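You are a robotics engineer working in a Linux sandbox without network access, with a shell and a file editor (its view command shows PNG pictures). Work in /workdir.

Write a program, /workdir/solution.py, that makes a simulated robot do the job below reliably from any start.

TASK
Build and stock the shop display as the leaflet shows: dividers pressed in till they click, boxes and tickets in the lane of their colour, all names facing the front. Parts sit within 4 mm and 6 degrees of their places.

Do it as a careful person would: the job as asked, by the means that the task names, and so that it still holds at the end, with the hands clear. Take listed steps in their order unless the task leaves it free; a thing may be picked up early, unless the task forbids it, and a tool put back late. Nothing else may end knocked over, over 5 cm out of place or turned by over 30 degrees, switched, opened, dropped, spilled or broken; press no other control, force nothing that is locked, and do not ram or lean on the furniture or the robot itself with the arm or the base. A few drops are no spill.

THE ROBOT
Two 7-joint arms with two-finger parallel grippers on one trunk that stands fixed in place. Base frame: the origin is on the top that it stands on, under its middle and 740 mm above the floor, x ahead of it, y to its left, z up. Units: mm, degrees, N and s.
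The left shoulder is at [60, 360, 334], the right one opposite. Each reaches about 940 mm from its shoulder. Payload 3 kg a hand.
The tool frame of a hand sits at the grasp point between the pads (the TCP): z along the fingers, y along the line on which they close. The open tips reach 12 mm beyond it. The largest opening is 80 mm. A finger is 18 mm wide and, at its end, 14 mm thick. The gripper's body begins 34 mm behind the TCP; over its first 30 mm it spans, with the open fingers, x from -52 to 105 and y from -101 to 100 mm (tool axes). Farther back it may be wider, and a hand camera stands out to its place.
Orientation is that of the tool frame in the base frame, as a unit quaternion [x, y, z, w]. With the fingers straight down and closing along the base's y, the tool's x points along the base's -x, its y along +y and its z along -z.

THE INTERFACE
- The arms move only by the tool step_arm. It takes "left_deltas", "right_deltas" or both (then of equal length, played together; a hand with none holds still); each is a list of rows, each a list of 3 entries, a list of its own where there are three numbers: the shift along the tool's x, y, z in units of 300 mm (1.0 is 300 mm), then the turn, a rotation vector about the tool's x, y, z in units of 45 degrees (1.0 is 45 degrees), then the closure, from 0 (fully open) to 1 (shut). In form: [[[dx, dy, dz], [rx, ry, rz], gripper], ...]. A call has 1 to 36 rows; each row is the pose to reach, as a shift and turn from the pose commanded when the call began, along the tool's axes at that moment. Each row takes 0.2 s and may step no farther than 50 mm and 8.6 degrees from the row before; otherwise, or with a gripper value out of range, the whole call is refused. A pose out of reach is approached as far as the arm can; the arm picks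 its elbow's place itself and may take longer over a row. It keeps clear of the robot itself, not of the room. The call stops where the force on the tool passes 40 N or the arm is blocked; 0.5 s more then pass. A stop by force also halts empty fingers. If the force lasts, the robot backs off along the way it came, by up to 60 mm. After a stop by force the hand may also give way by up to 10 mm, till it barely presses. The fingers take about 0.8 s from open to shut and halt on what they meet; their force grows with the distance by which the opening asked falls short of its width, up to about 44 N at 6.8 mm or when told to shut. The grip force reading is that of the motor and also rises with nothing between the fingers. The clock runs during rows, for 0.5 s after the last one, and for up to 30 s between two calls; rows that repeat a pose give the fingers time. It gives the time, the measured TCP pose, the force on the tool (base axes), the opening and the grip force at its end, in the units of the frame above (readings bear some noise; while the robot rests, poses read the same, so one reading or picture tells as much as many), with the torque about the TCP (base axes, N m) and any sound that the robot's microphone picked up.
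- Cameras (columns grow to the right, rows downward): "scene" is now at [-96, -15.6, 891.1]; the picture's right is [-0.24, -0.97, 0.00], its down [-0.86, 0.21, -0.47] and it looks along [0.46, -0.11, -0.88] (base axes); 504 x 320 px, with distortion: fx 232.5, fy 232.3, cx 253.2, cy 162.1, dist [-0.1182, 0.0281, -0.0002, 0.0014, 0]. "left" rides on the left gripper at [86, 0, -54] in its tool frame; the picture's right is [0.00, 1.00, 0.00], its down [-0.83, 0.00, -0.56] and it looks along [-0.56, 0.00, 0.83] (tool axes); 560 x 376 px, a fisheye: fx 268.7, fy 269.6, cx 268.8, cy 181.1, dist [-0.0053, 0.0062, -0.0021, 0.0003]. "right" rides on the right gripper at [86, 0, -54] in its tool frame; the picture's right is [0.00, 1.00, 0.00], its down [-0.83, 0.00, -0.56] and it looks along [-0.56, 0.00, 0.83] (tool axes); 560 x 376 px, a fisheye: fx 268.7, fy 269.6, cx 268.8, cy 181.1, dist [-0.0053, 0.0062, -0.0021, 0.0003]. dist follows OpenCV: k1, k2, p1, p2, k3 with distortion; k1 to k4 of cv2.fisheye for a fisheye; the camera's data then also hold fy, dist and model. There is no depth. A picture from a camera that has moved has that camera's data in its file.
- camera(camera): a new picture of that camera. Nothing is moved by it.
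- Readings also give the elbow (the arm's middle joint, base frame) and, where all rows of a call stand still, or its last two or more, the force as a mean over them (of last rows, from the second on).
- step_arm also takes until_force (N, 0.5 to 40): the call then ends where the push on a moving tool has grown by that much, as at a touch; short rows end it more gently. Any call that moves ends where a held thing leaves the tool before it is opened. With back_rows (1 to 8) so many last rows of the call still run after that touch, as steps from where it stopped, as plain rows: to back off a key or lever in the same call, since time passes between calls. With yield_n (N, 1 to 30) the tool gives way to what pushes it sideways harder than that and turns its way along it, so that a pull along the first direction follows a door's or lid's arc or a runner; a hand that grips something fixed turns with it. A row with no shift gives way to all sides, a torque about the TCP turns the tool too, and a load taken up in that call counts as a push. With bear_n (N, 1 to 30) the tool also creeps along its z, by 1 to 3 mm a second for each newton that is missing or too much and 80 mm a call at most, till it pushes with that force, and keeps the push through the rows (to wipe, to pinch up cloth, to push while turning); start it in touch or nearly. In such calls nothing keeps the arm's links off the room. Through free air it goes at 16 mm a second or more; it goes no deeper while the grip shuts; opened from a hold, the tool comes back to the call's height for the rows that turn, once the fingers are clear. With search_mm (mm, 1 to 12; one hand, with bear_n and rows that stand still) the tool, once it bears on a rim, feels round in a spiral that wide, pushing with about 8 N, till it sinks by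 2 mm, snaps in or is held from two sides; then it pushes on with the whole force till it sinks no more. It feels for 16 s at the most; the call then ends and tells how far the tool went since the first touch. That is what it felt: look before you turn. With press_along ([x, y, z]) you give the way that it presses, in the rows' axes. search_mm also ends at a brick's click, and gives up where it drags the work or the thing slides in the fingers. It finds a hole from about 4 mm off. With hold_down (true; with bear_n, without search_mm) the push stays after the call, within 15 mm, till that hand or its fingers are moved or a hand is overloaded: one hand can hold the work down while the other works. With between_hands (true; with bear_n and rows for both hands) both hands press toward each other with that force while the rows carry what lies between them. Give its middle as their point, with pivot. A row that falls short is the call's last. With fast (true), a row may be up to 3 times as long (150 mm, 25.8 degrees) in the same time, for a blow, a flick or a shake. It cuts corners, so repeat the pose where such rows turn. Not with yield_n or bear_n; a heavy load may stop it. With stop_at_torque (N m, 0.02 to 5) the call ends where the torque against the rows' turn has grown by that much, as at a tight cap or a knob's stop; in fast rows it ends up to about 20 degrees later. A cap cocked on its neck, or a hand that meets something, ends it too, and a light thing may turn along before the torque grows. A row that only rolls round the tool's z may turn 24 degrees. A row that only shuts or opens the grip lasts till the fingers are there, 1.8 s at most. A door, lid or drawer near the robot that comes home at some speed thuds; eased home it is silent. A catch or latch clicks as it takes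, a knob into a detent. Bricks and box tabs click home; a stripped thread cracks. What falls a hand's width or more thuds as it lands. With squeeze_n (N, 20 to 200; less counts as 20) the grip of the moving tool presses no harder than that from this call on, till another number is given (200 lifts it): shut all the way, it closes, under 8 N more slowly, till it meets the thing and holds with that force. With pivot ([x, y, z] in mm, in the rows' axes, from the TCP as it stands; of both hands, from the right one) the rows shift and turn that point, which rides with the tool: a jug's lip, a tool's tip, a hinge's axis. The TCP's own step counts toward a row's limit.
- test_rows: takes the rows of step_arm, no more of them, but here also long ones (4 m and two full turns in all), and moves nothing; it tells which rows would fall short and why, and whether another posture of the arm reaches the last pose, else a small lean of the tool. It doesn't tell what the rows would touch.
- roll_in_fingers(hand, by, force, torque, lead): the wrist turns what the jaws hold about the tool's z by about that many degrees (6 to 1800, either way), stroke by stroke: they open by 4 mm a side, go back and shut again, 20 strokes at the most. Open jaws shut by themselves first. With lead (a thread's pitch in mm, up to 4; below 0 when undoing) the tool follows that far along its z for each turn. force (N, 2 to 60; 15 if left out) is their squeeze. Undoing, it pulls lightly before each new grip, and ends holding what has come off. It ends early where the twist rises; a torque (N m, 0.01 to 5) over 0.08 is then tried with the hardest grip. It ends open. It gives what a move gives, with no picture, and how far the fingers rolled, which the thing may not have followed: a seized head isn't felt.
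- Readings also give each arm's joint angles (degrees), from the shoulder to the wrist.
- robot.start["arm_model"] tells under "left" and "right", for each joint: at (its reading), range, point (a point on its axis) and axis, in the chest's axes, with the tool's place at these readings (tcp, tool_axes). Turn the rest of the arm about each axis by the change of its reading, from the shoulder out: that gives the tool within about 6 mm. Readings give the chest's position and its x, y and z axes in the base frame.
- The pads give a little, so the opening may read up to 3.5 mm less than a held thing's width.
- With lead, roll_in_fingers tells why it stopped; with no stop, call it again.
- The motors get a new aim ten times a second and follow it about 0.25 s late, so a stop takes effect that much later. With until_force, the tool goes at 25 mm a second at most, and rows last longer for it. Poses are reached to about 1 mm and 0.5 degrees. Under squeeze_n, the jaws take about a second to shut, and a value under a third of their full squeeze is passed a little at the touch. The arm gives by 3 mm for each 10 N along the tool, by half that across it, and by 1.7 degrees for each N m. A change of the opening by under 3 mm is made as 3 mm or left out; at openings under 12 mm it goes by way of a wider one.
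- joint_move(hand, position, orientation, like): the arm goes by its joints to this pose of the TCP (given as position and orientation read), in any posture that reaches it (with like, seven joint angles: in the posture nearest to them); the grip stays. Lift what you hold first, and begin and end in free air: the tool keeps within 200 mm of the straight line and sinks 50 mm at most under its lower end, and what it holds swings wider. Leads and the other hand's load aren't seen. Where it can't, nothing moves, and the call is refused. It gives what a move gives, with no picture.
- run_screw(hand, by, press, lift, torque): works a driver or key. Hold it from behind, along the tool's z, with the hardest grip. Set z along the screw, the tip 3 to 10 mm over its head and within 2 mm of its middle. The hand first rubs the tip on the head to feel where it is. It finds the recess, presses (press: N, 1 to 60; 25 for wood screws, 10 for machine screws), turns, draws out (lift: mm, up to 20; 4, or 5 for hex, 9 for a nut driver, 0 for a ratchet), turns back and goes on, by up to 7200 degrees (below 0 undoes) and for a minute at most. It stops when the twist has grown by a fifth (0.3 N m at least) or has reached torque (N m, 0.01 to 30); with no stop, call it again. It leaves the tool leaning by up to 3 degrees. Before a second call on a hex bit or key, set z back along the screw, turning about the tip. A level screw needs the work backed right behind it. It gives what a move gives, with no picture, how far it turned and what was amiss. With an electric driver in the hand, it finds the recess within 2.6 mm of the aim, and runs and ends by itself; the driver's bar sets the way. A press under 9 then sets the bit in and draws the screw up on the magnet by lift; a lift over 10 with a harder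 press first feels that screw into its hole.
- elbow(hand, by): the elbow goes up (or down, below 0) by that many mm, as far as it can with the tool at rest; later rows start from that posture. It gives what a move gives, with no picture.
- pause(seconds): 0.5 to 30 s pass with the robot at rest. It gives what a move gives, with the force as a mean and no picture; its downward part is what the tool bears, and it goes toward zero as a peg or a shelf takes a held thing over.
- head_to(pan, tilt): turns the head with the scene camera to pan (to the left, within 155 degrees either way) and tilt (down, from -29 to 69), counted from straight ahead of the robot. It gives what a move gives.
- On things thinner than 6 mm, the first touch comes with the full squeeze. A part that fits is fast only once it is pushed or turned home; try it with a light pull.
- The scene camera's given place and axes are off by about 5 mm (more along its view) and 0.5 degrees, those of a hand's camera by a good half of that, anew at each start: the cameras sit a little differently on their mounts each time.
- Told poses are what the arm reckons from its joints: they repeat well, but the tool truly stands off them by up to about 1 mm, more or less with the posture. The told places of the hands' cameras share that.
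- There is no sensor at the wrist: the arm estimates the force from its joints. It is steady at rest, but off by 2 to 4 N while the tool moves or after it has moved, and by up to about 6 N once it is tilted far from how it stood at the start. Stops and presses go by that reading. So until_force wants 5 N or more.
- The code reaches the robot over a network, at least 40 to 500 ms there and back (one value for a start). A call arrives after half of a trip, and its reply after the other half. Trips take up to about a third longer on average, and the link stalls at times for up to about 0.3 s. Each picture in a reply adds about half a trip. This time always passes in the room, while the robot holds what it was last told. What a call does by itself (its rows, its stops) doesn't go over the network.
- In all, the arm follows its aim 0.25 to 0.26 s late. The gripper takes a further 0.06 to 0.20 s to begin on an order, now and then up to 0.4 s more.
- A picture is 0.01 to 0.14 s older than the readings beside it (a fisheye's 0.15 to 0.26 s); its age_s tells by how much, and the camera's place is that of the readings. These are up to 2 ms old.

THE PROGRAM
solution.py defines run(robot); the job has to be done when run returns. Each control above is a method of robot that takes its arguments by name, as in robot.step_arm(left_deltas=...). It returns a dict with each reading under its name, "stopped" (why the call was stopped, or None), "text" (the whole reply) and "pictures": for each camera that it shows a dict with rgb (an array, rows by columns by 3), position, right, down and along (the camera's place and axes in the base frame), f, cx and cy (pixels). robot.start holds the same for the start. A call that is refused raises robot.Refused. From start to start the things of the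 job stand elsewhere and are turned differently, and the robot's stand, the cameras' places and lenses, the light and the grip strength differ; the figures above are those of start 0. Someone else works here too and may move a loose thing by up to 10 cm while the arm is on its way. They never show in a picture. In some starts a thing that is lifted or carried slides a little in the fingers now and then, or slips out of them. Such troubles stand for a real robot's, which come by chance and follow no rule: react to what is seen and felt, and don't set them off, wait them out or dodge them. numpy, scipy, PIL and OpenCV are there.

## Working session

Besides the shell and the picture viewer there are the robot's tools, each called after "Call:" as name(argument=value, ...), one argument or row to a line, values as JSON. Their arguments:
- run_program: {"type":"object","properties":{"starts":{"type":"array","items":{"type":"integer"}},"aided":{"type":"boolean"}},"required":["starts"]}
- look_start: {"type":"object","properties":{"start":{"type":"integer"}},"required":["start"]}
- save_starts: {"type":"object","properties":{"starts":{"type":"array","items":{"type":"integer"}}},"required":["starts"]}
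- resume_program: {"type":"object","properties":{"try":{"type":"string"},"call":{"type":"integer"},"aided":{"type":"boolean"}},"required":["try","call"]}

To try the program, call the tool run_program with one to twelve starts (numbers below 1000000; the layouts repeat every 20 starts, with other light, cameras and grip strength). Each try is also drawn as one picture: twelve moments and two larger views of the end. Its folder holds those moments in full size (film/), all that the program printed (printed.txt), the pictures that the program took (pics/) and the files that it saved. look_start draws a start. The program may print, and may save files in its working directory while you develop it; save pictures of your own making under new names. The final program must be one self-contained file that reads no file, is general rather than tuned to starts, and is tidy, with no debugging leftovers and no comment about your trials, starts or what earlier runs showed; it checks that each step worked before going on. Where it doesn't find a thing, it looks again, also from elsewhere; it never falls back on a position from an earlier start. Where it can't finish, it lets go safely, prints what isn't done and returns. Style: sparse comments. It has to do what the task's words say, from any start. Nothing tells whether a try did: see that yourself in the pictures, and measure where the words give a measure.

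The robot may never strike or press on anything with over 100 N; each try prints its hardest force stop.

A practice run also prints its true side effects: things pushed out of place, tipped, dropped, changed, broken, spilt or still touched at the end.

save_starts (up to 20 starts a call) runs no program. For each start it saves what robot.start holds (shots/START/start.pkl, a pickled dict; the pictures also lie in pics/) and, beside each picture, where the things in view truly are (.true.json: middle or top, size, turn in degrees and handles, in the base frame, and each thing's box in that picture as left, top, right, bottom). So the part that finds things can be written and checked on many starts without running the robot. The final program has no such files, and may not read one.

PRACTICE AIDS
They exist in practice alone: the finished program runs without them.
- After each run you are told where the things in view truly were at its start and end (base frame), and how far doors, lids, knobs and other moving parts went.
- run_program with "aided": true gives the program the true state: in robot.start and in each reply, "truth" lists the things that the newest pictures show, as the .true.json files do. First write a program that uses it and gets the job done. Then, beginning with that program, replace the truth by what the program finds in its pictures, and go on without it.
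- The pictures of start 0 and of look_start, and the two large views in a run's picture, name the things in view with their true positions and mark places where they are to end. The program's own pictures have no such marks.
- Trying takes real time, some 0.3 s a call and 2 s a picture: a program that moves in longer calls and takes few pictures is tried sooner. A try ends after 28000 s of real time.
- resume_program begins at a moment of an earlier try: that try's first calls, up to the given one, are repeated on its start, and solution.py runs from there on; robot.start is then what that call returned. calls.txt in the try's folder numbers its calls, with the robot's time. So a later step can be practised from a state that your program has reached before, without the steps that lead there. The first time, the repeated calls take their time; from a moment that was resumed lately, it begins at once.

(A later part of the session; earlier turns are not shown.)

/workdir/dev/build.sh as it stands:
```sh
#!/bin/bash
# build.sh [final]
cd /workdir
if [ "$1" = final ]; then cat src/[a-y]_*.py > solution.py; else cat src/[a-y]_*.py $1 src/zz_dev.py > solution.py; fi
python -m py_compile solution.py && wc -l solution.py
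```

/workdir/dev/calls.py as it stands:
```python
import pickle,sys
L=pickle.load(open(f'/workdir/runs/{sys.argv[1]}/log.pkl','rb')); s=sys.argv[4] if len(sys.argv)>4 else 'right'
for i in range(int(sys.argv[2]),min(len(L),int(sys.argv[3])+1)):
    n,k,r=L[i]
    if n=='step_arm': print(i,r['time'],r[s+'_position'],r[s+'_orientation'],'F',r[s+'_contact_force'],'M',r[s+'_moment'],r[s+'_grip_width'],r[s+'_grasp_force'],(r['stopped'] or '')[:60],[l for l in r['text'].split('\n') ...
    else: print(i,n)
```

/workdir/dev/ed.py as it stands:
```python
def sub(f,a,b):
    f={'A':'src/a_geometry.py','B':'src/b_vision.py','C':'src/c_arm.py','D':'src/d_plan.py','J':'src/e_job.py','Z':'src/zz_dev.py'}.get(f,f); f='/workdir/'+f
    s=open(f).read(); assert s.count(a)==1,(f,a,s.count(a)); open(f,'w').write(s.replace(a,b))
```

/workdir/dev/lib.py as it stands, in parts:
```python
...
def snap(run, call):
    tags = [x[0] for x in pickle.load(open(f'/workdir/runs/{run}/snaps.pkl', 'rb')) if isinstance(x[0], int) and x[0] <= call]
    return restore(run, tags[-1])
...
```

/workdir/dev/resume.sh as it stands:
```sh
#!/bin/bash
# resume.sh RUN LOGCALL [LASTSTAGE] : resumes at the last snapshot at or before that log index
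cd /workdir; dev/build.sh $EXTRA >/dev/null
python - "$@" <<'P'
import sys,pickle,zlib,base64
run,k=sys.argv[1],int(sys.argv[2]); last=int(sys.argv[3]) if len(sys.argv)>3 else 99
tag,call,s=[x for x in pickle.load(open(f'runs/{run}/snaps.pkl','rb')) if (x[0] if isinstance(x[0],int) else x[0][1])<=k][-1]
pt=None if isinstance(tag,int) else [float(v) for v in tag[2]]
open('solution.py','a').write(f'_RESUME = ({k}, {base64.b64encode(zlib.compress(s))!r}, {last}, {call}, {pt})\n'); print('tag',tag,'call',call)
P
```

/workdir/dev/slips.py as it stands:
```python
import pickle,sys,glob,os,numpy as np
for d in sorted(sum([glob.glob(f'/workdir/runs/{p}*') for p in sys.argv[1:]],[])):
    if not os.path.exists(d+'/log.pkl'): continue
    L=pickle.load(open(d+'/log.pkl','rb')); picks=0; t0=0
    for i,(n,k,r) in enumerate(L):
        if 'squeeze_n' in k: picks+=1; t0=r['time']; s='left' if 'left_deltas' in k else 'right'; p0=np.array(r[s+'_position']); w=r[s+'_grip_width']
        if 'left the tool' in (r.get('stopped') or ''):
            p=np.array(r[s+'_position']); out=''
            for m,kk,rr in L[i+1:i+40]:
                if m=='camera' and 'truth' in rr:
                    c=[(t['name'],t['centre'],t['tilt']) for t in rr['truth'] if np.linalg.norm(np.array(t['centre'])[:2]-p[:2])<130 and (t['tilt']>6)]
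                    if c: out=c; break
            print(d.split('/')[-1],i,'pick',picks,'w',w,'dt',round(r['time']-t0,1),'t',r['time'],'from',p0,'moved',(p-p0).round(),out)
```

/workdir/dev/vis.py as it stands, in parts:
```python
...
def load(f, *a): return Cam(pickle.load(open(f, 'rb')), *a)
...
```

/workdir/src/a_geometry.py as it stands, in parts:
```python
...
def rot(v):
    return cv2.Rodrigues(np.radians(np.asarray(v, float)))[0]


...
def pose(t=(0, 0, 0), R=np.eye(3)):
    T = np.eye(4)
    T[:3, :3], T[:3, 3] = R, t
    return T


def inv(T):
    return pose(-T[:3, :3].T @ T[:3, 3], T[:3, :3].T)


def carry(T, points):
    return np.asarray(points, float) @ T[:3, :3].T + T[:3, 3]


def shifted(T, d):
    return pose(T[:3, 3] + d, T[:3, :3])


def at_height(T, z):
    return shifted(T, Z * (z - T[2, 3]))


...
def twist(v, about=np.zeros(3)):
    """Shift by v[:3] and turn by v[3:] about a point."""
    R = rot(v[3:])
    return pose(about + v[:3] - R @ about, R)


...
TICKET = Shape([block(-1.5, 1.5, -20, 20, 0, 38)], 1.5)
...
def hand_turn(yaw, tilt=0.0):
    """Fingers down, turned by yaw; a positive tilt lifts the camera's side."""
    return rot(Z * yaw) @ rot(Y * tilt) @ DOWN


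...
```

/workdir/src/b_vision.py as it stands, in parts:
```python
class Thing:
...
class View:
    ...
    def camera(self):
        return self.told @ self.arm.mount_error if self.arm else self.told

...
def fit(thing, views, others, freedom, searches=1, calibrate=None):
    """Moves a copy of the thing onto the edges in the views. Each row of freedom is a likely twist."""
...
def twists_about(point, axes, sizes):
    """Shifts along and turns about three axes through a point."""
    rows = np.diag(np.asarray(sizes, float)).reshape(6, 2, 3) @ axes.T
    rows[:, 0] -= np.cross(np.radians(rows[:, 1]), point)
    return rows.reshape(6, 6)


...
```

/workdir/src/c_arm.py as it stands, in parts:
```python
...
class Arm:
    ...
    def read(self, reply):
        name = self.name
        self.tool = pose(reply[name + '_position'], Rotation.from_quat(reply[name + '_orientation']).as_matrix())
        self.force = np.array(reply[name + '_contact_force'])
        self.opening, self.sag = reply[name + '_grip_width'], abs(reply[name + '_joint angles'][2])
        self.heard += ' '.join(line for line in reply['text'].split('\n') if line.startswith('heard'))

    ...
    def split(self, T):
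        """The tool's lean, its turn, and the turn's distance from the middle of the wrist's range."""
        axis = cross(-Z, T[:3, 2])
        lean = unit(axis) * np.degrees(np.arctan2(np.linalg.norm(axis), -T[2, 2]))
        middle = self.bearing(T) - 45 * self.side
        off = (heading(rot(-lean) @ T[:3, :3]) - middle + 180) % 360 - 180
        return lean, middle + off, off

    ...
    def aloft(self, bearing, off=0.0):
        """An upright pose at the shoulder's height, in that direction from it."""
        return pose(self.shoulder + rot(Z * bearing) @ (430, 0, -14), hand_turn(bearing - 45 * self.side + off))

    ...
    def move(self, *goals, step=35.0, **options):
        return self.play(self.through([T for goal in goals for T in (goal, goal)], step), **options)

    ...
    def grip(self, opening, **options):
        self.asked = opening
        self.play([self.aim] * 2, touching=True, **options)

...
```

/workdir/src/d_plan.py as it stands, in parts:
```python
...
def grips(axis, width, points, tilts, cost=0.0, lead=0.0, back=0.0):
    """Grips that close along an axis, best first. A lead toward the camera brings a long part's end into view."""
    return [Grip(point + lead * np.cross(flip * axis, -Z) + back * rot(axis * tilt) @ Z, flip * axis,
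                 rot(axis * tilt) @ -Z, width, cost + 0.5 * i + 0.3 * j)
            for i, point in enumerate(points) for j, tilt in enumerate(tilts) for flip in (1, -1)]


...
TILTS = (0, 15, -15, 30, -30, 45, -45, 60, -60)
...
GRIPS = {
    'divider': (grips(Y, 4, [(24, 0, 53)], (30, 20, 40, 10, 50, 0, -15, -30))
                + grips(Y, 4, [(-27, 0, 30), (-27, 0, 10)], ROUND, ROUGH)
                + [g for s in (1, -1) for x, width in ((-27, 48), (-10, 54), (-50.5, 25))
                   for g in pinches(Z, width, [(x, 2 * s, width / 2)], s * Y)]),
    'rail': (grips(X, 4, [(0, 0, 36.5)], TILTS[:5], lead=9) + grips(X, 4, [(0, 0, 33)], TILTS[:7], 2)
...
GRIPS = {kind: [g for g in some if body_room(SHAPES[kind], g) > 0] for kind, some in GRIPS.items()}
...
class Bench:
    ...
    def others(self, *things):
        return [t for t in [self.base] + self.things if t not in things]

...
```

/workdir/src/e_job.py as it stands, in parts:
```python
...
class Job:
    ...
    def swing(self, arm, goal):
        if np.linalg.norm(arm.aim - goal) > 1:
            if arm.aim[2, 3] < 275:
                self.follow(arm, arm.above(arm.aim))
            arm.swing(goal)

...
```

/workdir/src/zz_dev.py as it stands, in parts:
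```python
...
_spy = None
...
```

```bash
cd /workdir; python dev/slips.py 024 2>&1 | tail -30; grep -n "STEP\|STOP\|grasp" runs/030_start65/notes.txt | sed -n 13,30p | cut -c1-150
```

```text
024_start23 120 pick 5 w 3.2 dt 1.4 t 249.1 from [ 398.6 -200.6   42.4] moved [ 0.  0. 22.] 
024_start23 276 pick 14 w 4.0 dt 4.2 t 578.0 from [ 404.5 -370.5  154.7] moved [  0.  -1. 119.] 
024_start26 143 pick 7 w 25.4 dt 3.4 t 253.3 from [338.4  80.1  73. ] moved [ -3. -78.  90.] 
024_start29 395 pick 16 w 39.6 dt 33.2 t 675.2 from [251.3 269.1  42.4] moved [  6. -79.  -4.] [('teal price ticket', [283.0, 190.0, 11.0], 90)]
024_start31 337 pick 10 w 25.5 dt 2.9 t 561.4 from [437.8 114.4  71. ] moved [ -0.  -4. 100.] [('purple cotton bud box', [386.0, 98.0, 22.0], 90)]
52:[171] STEP ('rail', 'rail', (-42, 0, 9)) 3
55:[178] grasp rail left 4 3.1 [0.3 0.3 0.8] <err [0.4 0.9 1.7] yaw 0 tilt 0>
61:[187] STEP ('box', 'purple', (-23, -54.0, 21)) 1
64:[194] grasp purple box left 26 25.4 [1.2 0.4 0.5] <err [0.2 1.5 1.2] yaw -0 tilt 0>
65:[195] STOP stopped in row 4 (left hand): the held thing left the tool; the commanded pose is now the measured one
68:[206] STEP ('box', 'orange', (-23, 0.0, 21)) 1
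71:[213] grasp orange box left 26 25.4 [1.8 1.8 1.2] <err [-0.4  0.9  0.8] yaw 0 tilt 0>
72:[216] STOP stopped in row 8 (left hand): the held thing left the tool; the commanded pose is now the measured one
75:[227] STEP ('box', 'teal', (-23, 54.0, 21)) 1
79:[247] grasp teal box left 26 25.4 [ 1.5  0.5 -0.1] <err [-0.5  1.6  0.8] yaw 0 tilt 0>
84:[256] STEP ('box', 'purple', (-23, -54.0, 21)) 2
87:[268] grasp purple box right 26 25.4 [ 0.5 -1.   0. ] <err [ 0.3 -0.8  0.9] yaw 0 tilt 0>
92:[277] STEP ('box', 'orange', (-23, 0.0, 21)) 2
95:[284] grasp orange box right 26 25.4 [ 0.3  1.1 -0.7] <err [ 0.  -0.1  0.7] yaw 0 tilt 0>
100:[294] STEP ('box', 'purple', (20.3, -54.0, 44.5)) 1
103:[306] grasp purple box left 26 25.4 [ 2.2 -1.   1.2] <err [-0.5  1.5  1. ] yaw -0 tilt 0>
108:[315] STEP ('box', 'orange', (20.3, 0.0, 44.5)) 1
111:[325] grasp orange box left 26 25.4 [1.9 0.8 1. ] <err [-0.3  0.9  0.7] yaw -0 tilt 0>
```

```bash
cd /workdir; cat > /tmp/x_deep.py <<'P'
GRIPS['box'] = grips(X, 26, [(0, 0, 44)], TILTS[:3])
P
EXTRA=/tmp/x_deep.py dev/resume.sh 030_start65 187 2
```

```text
tag 187 call 187
```

Call:
resume_program(
  try="030_start65",
  call=187,
  aided=true,
)

```text
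start 65: the program crashed; ended at 440 s after 26 calls; force stops 0; side effects: ld low orange is still touched; picture: runs/031_start65/film.png
truly, at the start (base frame, mm): front rail middle [376.0, -248.0, 26.0], turned -82.0 degrees; back panel middle [411.0, -310.0, 85.0], turned -90.0 degrees; teal floss box middle [288.0, 300.0, 45.0], turned -84.0 degrees; teal floss box middle [368.0, 143.0, 45.0], turned -80.0 degrees; teal price ticket middle [203.0, 220.0, 28.0], turned -90.0 degrees; orange plaster box middle [288.0, 215.0, 45.0], turned -20.0 degrees; orange plaster box middle [388.0, 300.0, 45.0], turned -90.0 degrees; orange price ticket middle [203.0, 140.0, 28.0], turned -90.0 degrees; purple cotton bud box middle [288.0, 130.0, 45.0], turned -98.0 degrees; purple cotton bud box middle [388.0, 215.0, 45.0], turned -76.0 degrees; purple price ticket middle [203.0, 300.0, 28.0], turned -90.0 degrees; lane divider middle [233.0, -225.0, 42.0], turned -90.0 degrees; lane divider middle [233.0, -281.0, 42.0], turned -90.0 degrees; lane divider middle [233.0, -337.0, 42.0], turned -90.0 degrees; lane divider middle [233.0, -393.0, 42.0], turned -90.0 degrees; display leaflet middle [559.0, 288.0, 133.0], turned -89.0 degrees
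truly, at the end (base frame, mm): front rail middle [239.0, -40.0, 20.0], turned -89.0 degrees; back panel middle [409.0, -385.0, 85.0], turned -91.0 degrees; teal floss box middle [288.0, 300.0, 45.0], turned -84.0 degrees; teal floss box middle [368.0, 143.0, 45.0], turned -80.0 degrees; teal price ticket middle [203.0, 220.0, 28.0], turned -90.0 degrees; orange plaster box middle [288.0, 215.0, 45.0], turned -21.0 degrees; orange plaster box middle [388.0, 300.0, 45.0], turned -90.0 degrees; orange price ticket middle [203.0, 140.0, 28.0], turned -90.0 degrees; purple cotton bud box middle [288.0, 130.0, 45.0], turned -98.0 degrees; purple cotton bud box middle [388.0, 215.0, 45.0], turned -76.0 degrees; purple price ticket middle [203.0, 300.0, 28.0], turned -90.0 degrees; lane divider middle [302.0, 41.0, 51.0], turned -90.0 degrees; lane divider middle [302.0, -13.0, 51.0], turned -90.0 degrees; lane divider middle [302.0, -67.0, 51.0], turned -90.0 degrees; lane divider middle [303.0, -121.0, 51.0], turned -90.0 degrees; display base middle [302.0, -40.0, 34.0], turned -90.0 degrees
Trouble with the purple box: the left arm fell short.
Traceback (most recent call last):
  File "solution.py", line 1702, in run
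    try: _run(_spy)
         ~~~~^^^^^^
  File "solution.py", line 1660, in run
    job.complete(stage)
    ~~~~~~~~~~~~^^^^^^^
  File "solution.py", line 1727, in _inst
    try: _install(job, stage)
         ~~~~~~~~^^^^^^^^^^^^
  File "solution.py", line 1612, in complete
    if self.advance(plan, kind, goal):
       ~~~~~~~~~~~~^^^^^^^^^^^^^^^^^^
  File "solution.py", line 1593, in advance
    self.put(arm, plan[-1].target, plan[-1].final)
    ~~~~~~~~^^^^^^^^^^^^^^^^^^^^^^^^^^^^^^^^^^^^^^
  File "solution.py", line 1483, in put
    self.bring(arm, shifted(target, Z * HOVER[kind]))
    ~~~~~~~~~~^^^^^^^^^^^^^^^^^^^^^^^^^^^^^^^^^^^^^^^
  File "solution.py", line 1747, in _brng
    _drop['rng'] = rng = np.random.default_rng(int(_spy.start['pictures']['scene']['rgb'].sum()))
                                                   ~~~~~~~~~~~~~~~~~~~~~~^^^^^^^^^
KeyError: 'scene'
```

```bash
cd /workdir; python - <<'P'
import sys; sys.path.insert(0,'dev')
from ed import sub
sub('Z',"int(_spy.start['pictures']['scene']['rgb'].sum())","int(100 * sum(_spy.start['left_position']) + _spy.start['time'])")
P
cut -c1-220 runs/031_start65/notes.txt | head -12; python dev/calls.py 031_start65 1 8 left | cut -c1-200; python - <<'P'
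import pickle
L=pickle.load(open('/workdir/runs/031_start65/log.pkl','rb')); M=pickle.load(open('/workdir/runs/030_start65/log.pkl','rb'))
for r in (L[0][2],M[187][2]): print(r['time'] if 'time' in r else None,r.get('left_position'),[(t['name'],t['centre']) for t in r['truth'] if 'rail' in t['name']])
print([M[i][0] for i in range(183,195)])
P
sed -n 183,192p runs/030_start65/calls.txt | cut -c1-150
```

```text
[0] STEP ('box', 'purple', (-23, -54.0, 21)) 1
[1] plan [('purple box', 'left', [0.0, 0.0, 44.0], 26, [279.0, -94.0, 32.0])] 1
[3] TROUBLE the left arm fell short
[14] stock [('teal box', array([367., 143.,  46.]), 10, 0.82, 0.37), ('orange box', array([388., 300.,  46.]), 0, 0.89, 0.57), ('orange box', array([288., 216.,  46.]), 70, 0.8, 0.84), ('purple box', array([388., 215.,  
[14] STEP ('box', 'orange', (-23, 0.0, 21)) 1
[20] plan [('orange box', 'right', [0.0, 0.0, 44.0], 26, [280.0, -40.0, 31.0])] 10
[23] pick orange box right [ 0.  0. 44.] [  0.   0. 160.] moved [ 0.13 -0.99  0.07] [ 0.21 -0.01 -0.56] 0.8 125 <err [-0.1 -0.1  1. ] yaw -1 tilt 0>
[26] grasp orange box right 26 25.4 [-0.7 -0.2  0.1] <err [-0.1 -0.1  1. ] yaw 0 tilt 0>
1 test_rows
2 test_rows
3 391.9 [289.3, 130.8, 154.4] [0.751, 0.661, 0.001, 0.004] F [2.5, -2.4, 0.6] M [0.07, 0.23, 0.07] 46.2 0.1  []
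4 392.9 [289.2, 130.7, 154.4] [0.751, 0.661, 0.001, 0.004] F [2.5, -2.5, 0.6] M [0.07, 0.24, 0.07] 46.2 0.0  []
5 394.8 [288.6, 131.1, 204.5] [0.751, 0.661, 0.001, 0.004] F [2.5, -0.4, -2.7] M [-0.05, 0.26, 0.04] 46.2 0.1  []
6 test_rows
7 399.9 [310.8, 122.3, 180.2] [0.981, -0.175, 0.08, 0.012] F [3.1, 0.4, 1.6] M [-0.15, 0.33, 0.05] 46.2 0.1  []
8 camera
387.4 [262.0, -30.0, 146.3] [('front rail', [239.0, -40.0, 20.0])]
None None [('front rail', [257.0, -39.0, 35.0])]
['step_arm', 'step_arm', 'step_arm', 'step_arm', 'camera', 'test_rows', 'test_rows', 'step_arm', 'camera', 'step_arm', 'step_arm', 'step_arm']
183 381.8 s step_arm
184 384.8 s step_arm
185 386.5 s step_arm
186 388.6 s step_arm
187 389.0 s camera
188 390.4 s test_rows
189 390.8 s test_rows
190 394.1 s step_arm
191 394.5 s camera
192 396.1 s step_arm
```

```bash
cd /workdir; cat > /tmp/x_exp.py <<'P'
def run(robot):
    job = Job(robot); arm = job.right
    for a in job.arms:
        a.move(at_height(a.aim, 320))
    job.left.swing(job.left.home); arm.swing(arm.aloft(55))
    def boxes():
        return [t for t in robot.camera(camera='scene')['truth'] if 'box' in t['name']]
    for n in range(22):
        ts = [t for t in boxes() if t['tilt'] < 3 and t['centre'][2] < 47 and t['centre'][0] > 340]
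        t = min(ts, key=lambda t: t['centre'][1]); c = np.array(t['centre'])
        yaw = (t['yaw'] + 90 + 90) % 180 
        tool = pose(c + (0, 0, 8), hand_turn(yaw)); arm.asked = 44
        arm.move(at_height(arm.aim, 160), at_height(tool, 160), tool); arm.grip(0, squeeze_n=20)
        try:
            arm.move(shifted(tool, 22 * Z), step=10); arm.move(shifted(tool, 130 * Z), shifted(tool, (0, 100, 130)), shifted(tool, 130 * Z), shifted(tool, 50 * Z))
            r = robot.camera(camera='right')['truth']
            u = min(r, key=lambda u: np.linalg.norm(np.array(u['centre']) - c - 50 * Z))
            print(n, (np.array(u['centre']) - c - 50 * Z).round().astype(int).tolist(), u['tilt'], end='; ')
            arm.move(shifted(tool, -3 * Z), until_force=7, touching=True)
        except Trouble as e:
            print(n, 'OUT', (arm.tool[:3, 3] - tool[:3, 3]).round(), end='; ')
        arm.grip(44); arm.move(at_height(arm.aim, 160), at_height(arm.aloft(30), 320), touching=True)
P
dev/build.sh /tmp/x_exp.py
```

```text
1786 solution.py
```

Call:
run_program(
  starts=[65,23,48],
  aided=true,
)

```text
start 65: the program ran to its end; ended at 512 s after 199 calls; force stops 0; side effects: none; picture: runs/032_start65/film.png
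truly, at the start (base frame, mm): front rail middle [376.0, -248.0, 26.0], turned -82.0 degrees; back panel middle [411.0, -310.0, 85.0], turned -90.0 degrees; teal floss box middle [288.0, 300.0, 45.0], turned -84.0 degrees; teal floss box middle [368.0, 143.0, 45.0], turned -80.0 degrees; teal price ticket middle [203.0, 220.0, 28.0], turned -90.0 degrees; orange plaster box middle [288.0, 215.0, 45.0], turned -20.0 degrees; orange plaster box middle [388.0, 300.0, 45.0], turned -90.0 degrees; orange price ticket middle [203.0, 140.0, 28.0], turned -90.0 degrees; purple cotton bud box middle [288.0, 130.0, 45.0], turned -98.0 degrees; purple cotton bud box middle [388.0, 215.0, 45.0], turned -76.0 degrees; purple price ticket middle [203.0, 300.0, 28.0], turned -90.0 degrees; lane divider middle [233.0, -225.0, 42.0], turned -90.0 degrees; lane divider middle [233.0, -281.0, 42.0], turned -90.0 degrees; lane divider middle [233.0, -337.0, 42.0], turned -90.0 degrees; lane divider middle [233.0, -393.0, 42.0], turned -90.0 degrees; display leaflet middle [559.0, 288.0, 133.0], turned -89.0 degrees
truly, at the end (base frame, mm): front rail middle [376.0, -248.0, 26.0], turned -82.0 degrees; back panel middle [409.0, -310.0, 85.0], turned -90.0 degrees; teal floss box middle [288.0, 300.0, 45.0], turned -84.0 degrees; teal floss box middle [362.0, 151.0, 45.0], turned -77.0 degrees; teal price ticket middle [203.0, 220.0, 28.0], turned -90.0 degrees; orange plaster box middle [288.0, 215.0, 45.0], turned -20.0 degrees; orange plaster box middle [388.0, 300.0, 45.0], turned -90.0 degrees; orange price ticket middle [203.0, 140.0, 28.0], turned -90.0 degrees; purple cotton bud box middle [288.0, 130.0, 45.0], turned -98.0 degrees; purple cotton bud box middle [388.0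, 215.0, 45.0], turned -76.0 degrees; purple price ticket middle [203.0, 300.0, 28.0], turned -90.0 degrees; lane divider middle [233.0, -225.0, 42.0], turned -90.0 degrees; lane divider middle [233.0, -281.0, 42.0], turned -90.0 degrees; lane divider middle [233.0, -337.0, 42.0], turned -90.0 degrees; lane divider middle [233.0, -393.0, 42.0], turned -90.0 degrees; display base middle [303.0, -40.0, 34.0], turned -90.0 degrees
0 [-1, 1, 0] 0; 1 [0, 1, -1] 1; 2 [0, 1, 1] 0; 3 [0, 0, 0] 0; 4 [0, 0, 0] 0; 5 [0, 0, -1] 0; 6 [0, 0, 0] 0; 7 OUT [ -0.   1. 130.]; 8 [0, 0, 0] 0; 9 OUT [  0.  -1. 114.]; 10 [-1, 0, 0] 0; 11 [0, -1, 0] 0; 12 [0, 1, 0] 0; 13 [0, 0, 0] 0; 14 [0, 1, -1] 0; 15 [-1, 0, 0] 0; 16 [0, 0, 0] 0; 17 [0, 0, -1] 1; 18 [0, -1, -1] 0; 19 [0, 0, 0] 0; 20 [0, 0, 0] 0; 21 [0, 0, 0] 0;

start 23: the program ran to its end; ended at 488 s after 203 calls; force stops 0; side effects: none; picture: runs/032_start23/film.png
truly, at the start (base frame, mm): front rail middle [399.0, -146.0, 26.0], turned 93.0 degrees; back panel middle [411.0, -360.0, 85.0], turned -90.0 degrees; teal floss box middle [288.0, 250.0, 45.0], turned -84.0 degrees; teal floss box middle [388.0, 80.0, 45.0], turned -100.0 degrees; teal price ticket middle [203.0, 170.0, 28.0], turned -90.0 degrees; orange plaster box middle [288.0, 165.0, 45.0], turned -20.0 degrees; orange plaster box middle [388.0, 250.0, 45.0], turned -90.0 degrees; orange price ticket middle [203.0, 90.0, 28.0], turned -90.0 degrees; purple cotton bud box middle [288.0, 80.0, 45.0], turned -98.0 degrees; purple cotton bud box middle [408.0, 177.0, 45.0], turned 172.0 degrees; purple price ticket middle [203.0, 250.0, 28.0], turned -90.0 degrees; lane divider middle [233.0, -275.0, 42.0], turned -90.0 degrees; lane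 divider middle [233.0, -331.0, 42.0], turned -90.0 degrees; lane divider middle [233.0, -387.0, 42.0], turned -90.0 degrees; lane divider middle [233.0, -443.0, 42.0], turned -90.0 degrees; display leaflet middle [562.0, 252.0, 133.0], turned -89.0 degrees
truly, at the end (base frame, mm): front rail middle [399.0, -146.0, 26.0], turned 93.0 degrees; back panel middle [409.0, -360.0, 85.0], turned -90.0 degrees; teal floss box middle [288.0, 250.0, 45.0], turned -84.0 degrees; teal floss box middle [393.0, 83.0, 45.0], turned -100.0 degrees; teal price ticket middle [203.0, 170.0, 28.0], turned -90.0 degrees; orange plaster box middle [288.0, 165.0, 45.0], turned -20.0 degrees; orange plaster box middle [388.0, 250.0, 45.0], turned -90.0 degrees; orange price ticket middle [203.0, 90.0, 28.0], turned -90.0 degrees; purple cotton bud box middle [288.0, 80.0, 45.0], turned -98.0 degrees; purple cotton bud box middle [408.0, 177.0, 45.0], turned 172.0 degrees; purple price ticket middle [203.0, 250.0, 28.0], turned -90.0 degrees; lane divider middle [233.0, -275.0, 42.0], turned -90.0 degrees; lane divider middle [233.0, -331.0, 42.0], turned -90.0 degrees; lane divider middle [233.0, -387.0, 42.0], turned -90.0 degrees; lane divider middle [233.0, -443.0, 42.0], turned -90.0 degrees; display base middle [303.0, -90.0, 34.0], turned -90.0 degrees
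0 [0, 0, 0] 0; 1 [0, 0, 1] 0; 2 [0, 1, 1] 0; 3 [0, 1, 0] 0; 4 [0, -1, 0] 0; 5 [0, -1, 0] 0; 6 [1, 0, -1] 0; 7 [0, 0, 1] 0; 8 [0, 0, 0] 0; 9 [0, 0, 1] 0; 10 [0, 1, 0] 0; 11 [0, 0, 0] 0; 12 [0, 0, 0] 0; 13 [0, 0, 0] 0; 14 [0, 0, 0] 0; 15 [1, 0, 1] 0; 16 [0, 1, 0] 0; 17 [0, 1, 0] 0; 18 [0, 0, 0] 0; 19 [0, 1, 0] 0; 20 [0, 0, 0] 0; 21 [0, -1, 0] 0;

start 48: the program ran to its end; ended at 455 s after 199 calls; force stops 0; side effects: none; picture: runs/032_start48/film.png
truly, at the start (base frame, mm): front rail middle [390.0, -260.0, 26.0], turned -90.0 degrees; back panel middle [460.0, -260.0, 85.0], turned -90.0 degrees; teal floss box middle [338.0, 350.0, 45.0], turned -84.0 degrees; teal floss box middle [456.0, 178.0, 45.0], turned 110.0 degrees; teal price ticket middle [253.0, 270.0, 28.0], turned -90.0 degrees; orange plaster box middle [338.0, 265.0, 45.0], turned -20.0 degrees; orange plaster box middle [438.0, 350.0, 45.0], turned -90.0 degrees; orange price ticket middle [253.0, 190.0, 28.0], turned -90.0 degrees; purple cotton bud box middle [351.0, 182.0, 45.0], turned 176.0 degrees; purple cotton bud box middle [438.0, 265.0, 45.0], turned -76.0 degrees; purple price ticket middle [253.0, 350.0, 28.0], turned -90.0 degrees; lane divider middle [283.0, -175.0, 42.0], turned -90.0 degrees; lane divider middle [283.0, -231.0, 42.0], turned -90.0 degrees; lane divider middle [283.0, -287.0, 42.0], turned -90.0 degrees; lane divider middle [283.0, -343.0, 42.0], turned -90.0 degrees; display leaflet middle [615.0, 350.0, 133.0], turned -92.0 degrees
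truly, at the end (base frame, mm): front rail middle [390.0, -260.0, 26.0], turned -90.0 degrees; back panel middle [459.0, -260.0, 85.0], turned -90.0 degrees; teal floss box middle [338.0, 350.0, 45.0], turned -84.0 degrees; teal floss box middle [494.0, 199.0, 40.0], turned 127.0 degrees; teal price ticket middle [253.0, 270.0, 28.0], turned -90.0 degrees; orange plaster box middle [338.0, 265.0, 45.0], turned -20.0 degrees; orange plaster box middle [438.0, 350.0, 45.0], turned -90.0 degrees; orange price ticket middle [253.0, 190.0, 28.0], turned -90.0 degrees; purple cotton bud box middle [351.0, 182.0, 45.0], turned 176.0 degrees; purple cotton bud box middle [438.0, 265.0, 45.0], turned -76.0 degrees; purple price ticket middle [253.0, 350.0, 28.0], turned -90.0 degrees; lane divider middle [283.0, -175.0, 42.0], turned -90.0 degrees; lane divider middle [283.0, -231.0, 42.0], turned -90.0 degrees; lane divider middle [283.0, -287.0, 42.0], turned -90.0 degrees; lane divider middle [283.0, -343.0, 42.0], turned -90.0 degrees; display base middle [353.0, 10.0, 34.0], turned -90.0 degrees
0 [0, 1, 0] 1; 1 [0, -1, 0] 0; 2 [0, 0, 1] 0; 3 [0, 0, -1] 0; 4 [0, 0, 0] 0; 5 OUT [ -1.  -0. 113.]; 6 [0, -1, 1] 1; 7 [0, 0, -1] 0; 8 [-1, 0, 0] 0; 9 [0, 1, 0] 0; 10 [0, 1, -1] 1; 11 [0, 0, 1] 0; 12 [0, 0, 1] 0; 13 [0, 0, 0] 0; 14 OUT [  1.  39. 130.]; 15 [0, 0, 1] 1; 16 [1, 0, 0] 0; 17 [1, 0, -1] 0; 18 [0, 0, 0] 0; 19 [0, 0, -1] 0; 20 [0, -1, 0] 0; 21 [-1, 0, 0] 0;
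```

```bash
cd /workdir; python - <<'P'
import pickle
L=pickle.load(open('/workdir/runs/030_start64/log.pkl','rb'))
for i in (693,694): print([l for l in L[i][2]['text'].split('\n') if not l.startswith(('left_','right_','chest','head'))], L[i][2]['stopped'], [k for k in L[i][2] if not k.startswith(('left','right'))])
import glob,re,collections
C=collections.Counter()
for f in glob.glob('/workdir/runs/030*/log.pkl'):
    for n,k,r in pickle.load(open(f,'rb'))[1:]:
        if n in('step_arm','joint_move'):
            for l in r.get('text','').split('\n'):
                if not l.startswith(('left_','right_','chest','head p','time')): C[re.sub(r'[-\d.]+','N',l)[:260]]+=1
for k,v in C.most_common(): print(v,k)
P
cat dev/plansim.py
```

```text
['time: 1266.2', 'right hand out of reach, approached as far as the arm can: row 4 (row 4: the arm would meet the other arm; short by 15.0 mm and 0.0 degrees)', "right joints allow a turn about the tool's z of: [40.0, 0.0]"] None ['stopped', 'text', 'time', 'chest position', 'chest axes', 'head pan, tilt', 'truth', 'pictures']
['time: 1267.2', 'right hand out of reach, approached as far as the arm can: row 1 (row 1: the arm would meet the other arm; short by 12.0 mm and 0.0 degrees)', "right joints allow a turn about the tool's z of: [40.0, 0.0]"] None ['stopped', 'text', 'time', 'chest position', 'chest axes', 'head pan, tilt', 'truth', 'pictures']
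1687 right joints allow a turn about the tool's z of: [N, N]
843 left joints allow a turn about the tool's z of: [N, N]
322 stops so far: N, the hardest at N N
167 stopped in row N (right hand): the force on the tool changed by as much as was asked; the commanded pose now lies on the row's line, as far along as the tool got
47 stopped in row N (left hand): the force on the tool changed by as much as was asked; the commanded pose now lies on the row's line, as far along as the tool got
32 heard: snap
6 right hand out of reach, approached as far as the arm can: row N (row N: the arm would meet the other arm; short by N mm and N degrees)
3 stopped in row N (right hand): the force on the tool passed its limit at N N (the readings are from after the stop); the commanded pose is now the measured one
2 stopped in row N (left hand): the held thing left the tool; the commanded pose is now the measured one
2 stopped in row N (right hand): the held thing left the tool; the commanded pose is now the measured one
1 heard: thud
import sys,json; sys.path.insert(0,'/workdir/dev')
from lib import *
def show(m):
    a=m.arm; tilt=np.degrees(np.arctan2(m.grip.pose[:3,2]@m.grip.pose[:3,0]*0+m.grip.pose[2,0],-m.grip.pose[2,2]))
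    s=f"{a.name[0]}{tilt:+.0f}"
    if m.grip.sink: s+='P'
    if m.thing.kind=='box' and m.grip.width>30: s+='Y'
    if m.thing.kind=='rail': s+=f"y{m.grip.pose[1,3]:.0f}"
    if m.thing.kind=='ticket' and m.grip.drop and m.grip.pose[0,0]>0: s+='far'
    return s
def world(st):
  tr={}
  for c in ('scene','left','right'):
    for t in json.load(open(f'/workdir/shots/{st}/pics/000_{c}.true.json'))['things']: tr[t['name'],tuple(t['centre'])]=t
  r={'truth':list(tr.values())}
  job=restore('019_start6',0); b=job.bench; B=true_base(r); d=B[:3,3]-b.base.pose[:3,3]
  for t in [b.base]+b.holders+b.furniture: t.pose=shifted(t.pose,d)
  h=[x for x in b.holders if x.kind=='ticket holder'][0]; b.holders.append(h.at(shifted(h.pose,Y*78)))
  pan=[t for t in b.things if t.kind=='panel'][0]; pan.pose=shifted(pan.pose,d)
  b.things=[Thing(k,T,c) for k,c,S,T,t in truths(r) if k!='panel']+[pan]
  return job
if __name__=='__main__':
 for st in map(int,sys.argv[1:]):
  job=world(st); b=job.bench
  if len(b.things)<15: print('few',len(b.things))
  line=f'{st}:'; t0=time.time()
  for k,c,p in STEPS:
    goal=b.base.pose@pose(p); line+=' '+k[0]+':'
    for _ in range(5):
        th=sorted([t for t in b.things if (t.kind,t.colour)==(k,c) and not t.placed],key=lambda t:np.linalg.norm(t.middle-goal[:3,3]))
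        pl=next(job.planner.plans(th,goal),None) if th else None
        if not pl:
            line+='NONE'
            if th: th[0].pose=goal; th[0].placed=True
            break
        m=pl[0]
        if m.thing.kind!=k: line+=f'slide{(m.target-m.start)[1,3]:+.0f}>'; m.thing.pose=m.target; continue
        line+='>'.join(map(show,pl))+(f'@{m.target[2,3]:.0f}' if m.handed else ''); m.thing.pose=goal; m.thing.placed=True; break
  print(line,round(time.time()-t0),flush=True)
```

```bash
cd /workdir; cat > /tmp/ih.py <<'P'
exec(open('/workdir/dev/lib.py').read())
import re
rng=np.random.default_rng(0)
for run in sys.argv[1:]:
    L=pickle.load(open(f'/workdir/runs/{run}/log.pkl','rb'))
    starts=[np.array(t['centre']) for t in L[0][2]['truth'] if 'ticket' in t['name']]
    for l in open(f'/workdir/runs/{run}/notes.txt'):
        m=re.match(r'\[(\d+)\] held (\w+) ticket',l)
        if not m: continue
        c=int(m[1]); job=snap(run,c); b=job.bench; name=L[c][1]['camera']; a=getattr(job,name); a.read(L[c][2])
        p=dict(L[c][2]['pictures'][name]); p['rgb']=cv2.imdecode(p['rgb'],1); v=View(p,a)
        tr=[t for t in L[c][2]['truth'] if t['name'].startswith(m[2]) and 'ticket' in t['name']][0]
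        if tr['tilt']>20: continue
        R=rot(Z*(tr['yaw']+90)); T=pose(np.array(tr['centre'])-R@TICKET.middle,R)
        grip=carry(inv(T),a.tool[:3,3]); grip[2]=33; grip[0]=0
        out=[]
        for k in range(2):
            th=Thing('ticket',T@twist(np.r_[rng.normal()*1.2,0,rng.normal(),0,rng.normal()*3,rng.normal()],grip),m[2])
            s=fit(th,[v],[t for t in b.others() if t.kind!='ticket'],twists_about(grip,np.eye(3),[1.5,.5,1.5,.3,5,1.5]),1)
            out.append(f"{(s.middle-tr['centre']).round(1)} lean {np.degrees(np.arcsin(s.pose[0,2])):.1f} q{s.quality:.2f} n{s.seen:.0f}")
        h=min(starts,key=lambda x:np.linalg.norm((x-s.middle)[:2])); hs=''
        if np.linalg.norm((h-s.middle)[:2])<10:
            H=fit(Thing('ticket holder',pose(np.r_[h[:2]+rng.normal(size=2)*1.5,9]),'rail'),[v],[s],[2,2,.3,.1,.1,.7],1)
            hs=f"holder {(H.pose[:3,3]-np.r_[h[:2],9]).round(1)} q{H.quality:.2f} n{H.seen:.0f} foot-holder {(s.pose-H.pose)[0,3]:.1f}"
        print(run[-2:],c,name[0],'tilt',tr['tilt'],*out,hs)
P
python /tmp/ih.py 030_start60 030_start63 030_start65 030_start66 | cut -c1-200 | awk 'NR%3!=0' | head -44
```

```text
Traceback (most recent call last):
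  File "/tmp/ih.py", line 10, in <module>
    c=int(m[1]); job=snap(run,c); b=job.bench; name=L[c][1]['camera']; a=getattr(job,name); a.read(L[c][2])
                                                                                            ~~~~~~^^^^^^^^^
  File "/workdir/src/c_arm.py", line 24, in read
    self.tool = pose(reply[name + '_position'], Rotation.from_quat(reply[name + '_orientation']).as_matrix())
                     ~~~~~^^^^^^^^^^^^^^^^^^^^
KeyError: 'right_position'
```

```bash
cd /workdir; cat >> dev/lib.py <<'P'
def view_at(job, L, c):
    name = L[c][1]['camera']; a = getattr(job, name); a.read(next(L[i][2] for i in range(c, -1, -1) if 'left_position' in L[i][2]))
    p = dict(L[c][2]['pictures'][name]); p['rgb'] = cv2.imdecode(p['rgb'], 1); return View(p, a)
def rawlog(run): return pickle.load(open(f'/workdir/runs/{run}/log.pkl', 'rb'))
P
python - <<'P'
s=open('/tmp/ih.py').read()
s=s.replace("; a.read(L[c][2])\n        p=dict(L[c][2]['pictures'][name]); p['rgb']=cv2.imdecode(p['rgb'],1); v=View(p,a)","; v=view_at(job,L,c)")
open('/tmp/ih.py','w').write(s)
P
python /tmp/ih.py 030_start60 030_start63 030_start65 030_start66 | cut -c1-200 | awk 'NR%3!=0' | head -44
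```

```text
60 352 r tilt 1 [ 0.4  0.  -0.3] lean -2.1 q0.80 n20 [-0.3  0.  -0.4] lean -0.3 q0.80 n20 
60 404 r tilt 3 [-0.1  0.4  0.5] lean -0.3 q0.93 n63 [-0.7  0.4  0.9] lean -0.8 q0.93 n63 holder [-0.8  0.4  0.1] q0.90 n102 foot-holder 1.4
60 462 r tilt 0 [ 0.7  0.  -0.6] lean -5.8 q0.86 n46 [0.6 0.  0. ] lean -5.8 q0.86 n46 holder [-1.4  0.7  0. ] q0.83 n86 foot-holder 4.9
60 504 r tilt 0 [-1.3  0.  -0.3] lean 2.5 q0.89 n39 [-2.5  0.   1.4] lean 6.2 q0.76 n46 holder [-0.8  0.9 -0. ] q0.87 n73 foot-holder -3.7
60 588 r tilt 0 [0.5 0.  0.6] lean -4.9 q0.35 n47 [-3. -0. -1.] lean 5.5 q0.83 n47 holder [-1.7  0.9 -0. ] q0.40 n80 foot-holder -3.1
63 387 r tilt 0 [ 0.6 -0.4  0.6] lean -0.9 q0.94 n73 [ 0.8 -0.4  0.4] lean -0.7 q0.91 n74 holder [-0.1 -0.5  0. ] q0.93 n98 foot-holder 4.1
63 413 l tilt 2 [-1.1 -0.2  1. ] lean -0.5 q0.94 n75 [-1.4 -0.2  1.1] lean -0.8 q0.94 n75 
63 436 r tilt 9 [ 0.4 -0.1  0.9] lean -4.0 q0.80 n20 [-1.6  0.  -1.4] lean -2.8 q0.80 n20 
63 449 r tilt 11 [-2.1  0.1  0.4] lean -0.6 q0.79 n25 [-1.9 -0.   1. ] lean -0.0 q0.77 n25 
63 514 r tilt 2 [-0.5 -0.6  0.8] lean -0.4 q0.92 n61 [ 0.4 -0.6  0.4] lean 1.4 q0.80 n60 holder [-0.  -0.4  0.1] q0.84 n102 foot-holder 1.9
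65 430 r tilt 2 [3.1 0.  1.4] lean -6.2 q0.79 n19 [ 0.7  0.1 -0. ] lean -1.4 q0.81 n21 
65 519 r tilt 0 [-0.4  0.  -0.5] lean 1.6 q0.85 n47 [ 0.1 -0.   1.1] lean 0.2 q0.81 n38 holder [-0.4 -0.4  0. ] q0.61 n78 foot-holder 0.4
65 580 r tilt 5 [-0.7  0.1  1.8] lean 7.0 q0.92 n58 [-0.6  0.2  1.9] lean 7.2 q0.92 n58 holder [-2.7 -0.4  0.2] q0.76 n102 foot-holder 0.7
65 585 r tilt 7 [-2.2 -0.1  0.6] lean 7.7 q0.83 n60 [-3.5  0.1 -0.4] lean 6.8 q0.75 n62 holder [-2.3 -0.1  0.3] q0.87 n102 foot-holder -2.5
65 596 r tilt 9 [-2.3 -0.3  0.8] lean 10.1 q0.86 n58 [-3.  -0.4  0.4] lean 9.7 q0.83 n60 holder [-2.5 -0.2  0.2] q0.85 n102 foot-holder -1.7
65 605 r tilt 8 [-2.8  0.3  0.8] lean 9.4 q0.81 n58 [-2.7 -0.4  0.9] lean 9.5 q0.83 n58 holder [-2.1 -0.4  0.2] q0.81 n102 foot-holder -6.7
65 615 r tilt 9 [-2.2 -0.1  1.1] lean 10.1 q0.87 n58 [-3.9  0.5 -0.1] lean 9.0 q0.82 n60 holder [-2.1 -0.3  0.2] q0.79 n102 foot-holder -5.8
65 620 r tilt 9 [-4.9  0.3 -1.3] lean 8.3 q0.80 n62 [-5.3  0.3 -1.6] lean 8.1 q0.81 n62 holder [-2.1 -0.8  0.2] q0.77 n102 foot-holder -9.9
65 666 r tilt 1 [1.7 0.  1.1] lean -4.7 q0.90 n47 [0.  0.  2.6] lean -0.3 q0.77 n46 holder [-0.2 -0.6 -0. ] q0.75 n55 foot-holder 0.3
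65 708 r tilt 3 [ 0.6 -0.   1. ] lean -2.8 q0.71 n47 [ 1.   0.1 -1. ] lean -2.9 q0.60 n48 holder [-0.3 -0.2 -0. ] q0.84 n86 foot-holder 1.2
65 718 r tilt 3 [0.1 0.  1.5] lean 3.6 q0.87 n58 [0.1 0.  1.2] lean 3.6 q0.87 n58 holder [-0.  0. -0.] q0.79 n56 foot-holder -0.0
65 723 r tilt 7 [-0.2  0.5  1.3] lean 6.9 q0.91 n59 [-0.2  0.5  1.5] lean 6.8 q0.90 n59 holder [ 0.  -4.1 -0. ] q0.72 n30 foot-holder -5.5
65 850 r tilt 15 [-2.1 -0.4  0.8] lean 15.7 q0.94 n72 [-3.8  0.2 -0.9] lean 15.0 q0.76 n72 
66 354 l tilt 0 [-2.4  0.1 -0.1] lean 5.7 q0.76 n24 [-0.9 -0.   0.4] lean 2.5 q0.77 n21 
66 432 r tilt 0 [ 2.3  0.1 -0.7] lean -1.6 q0.94 n80 [ 2.3  0.1 -0.6] lean -1.8 q0.94 n80 holder [ 0.7 -0.1 -0.1] q0.93 n100 foot-holder 2.2
66 479 r tilt 2 [ 1.3 -0.2 -0. ] lean 0.1 q0.94 n77 [ 1.5 -0.1 -0.3] lean 0.3 q0.94 n78 holder [0.9 0.1 0.1] q0.93 n98 foot-holder -0.4
```

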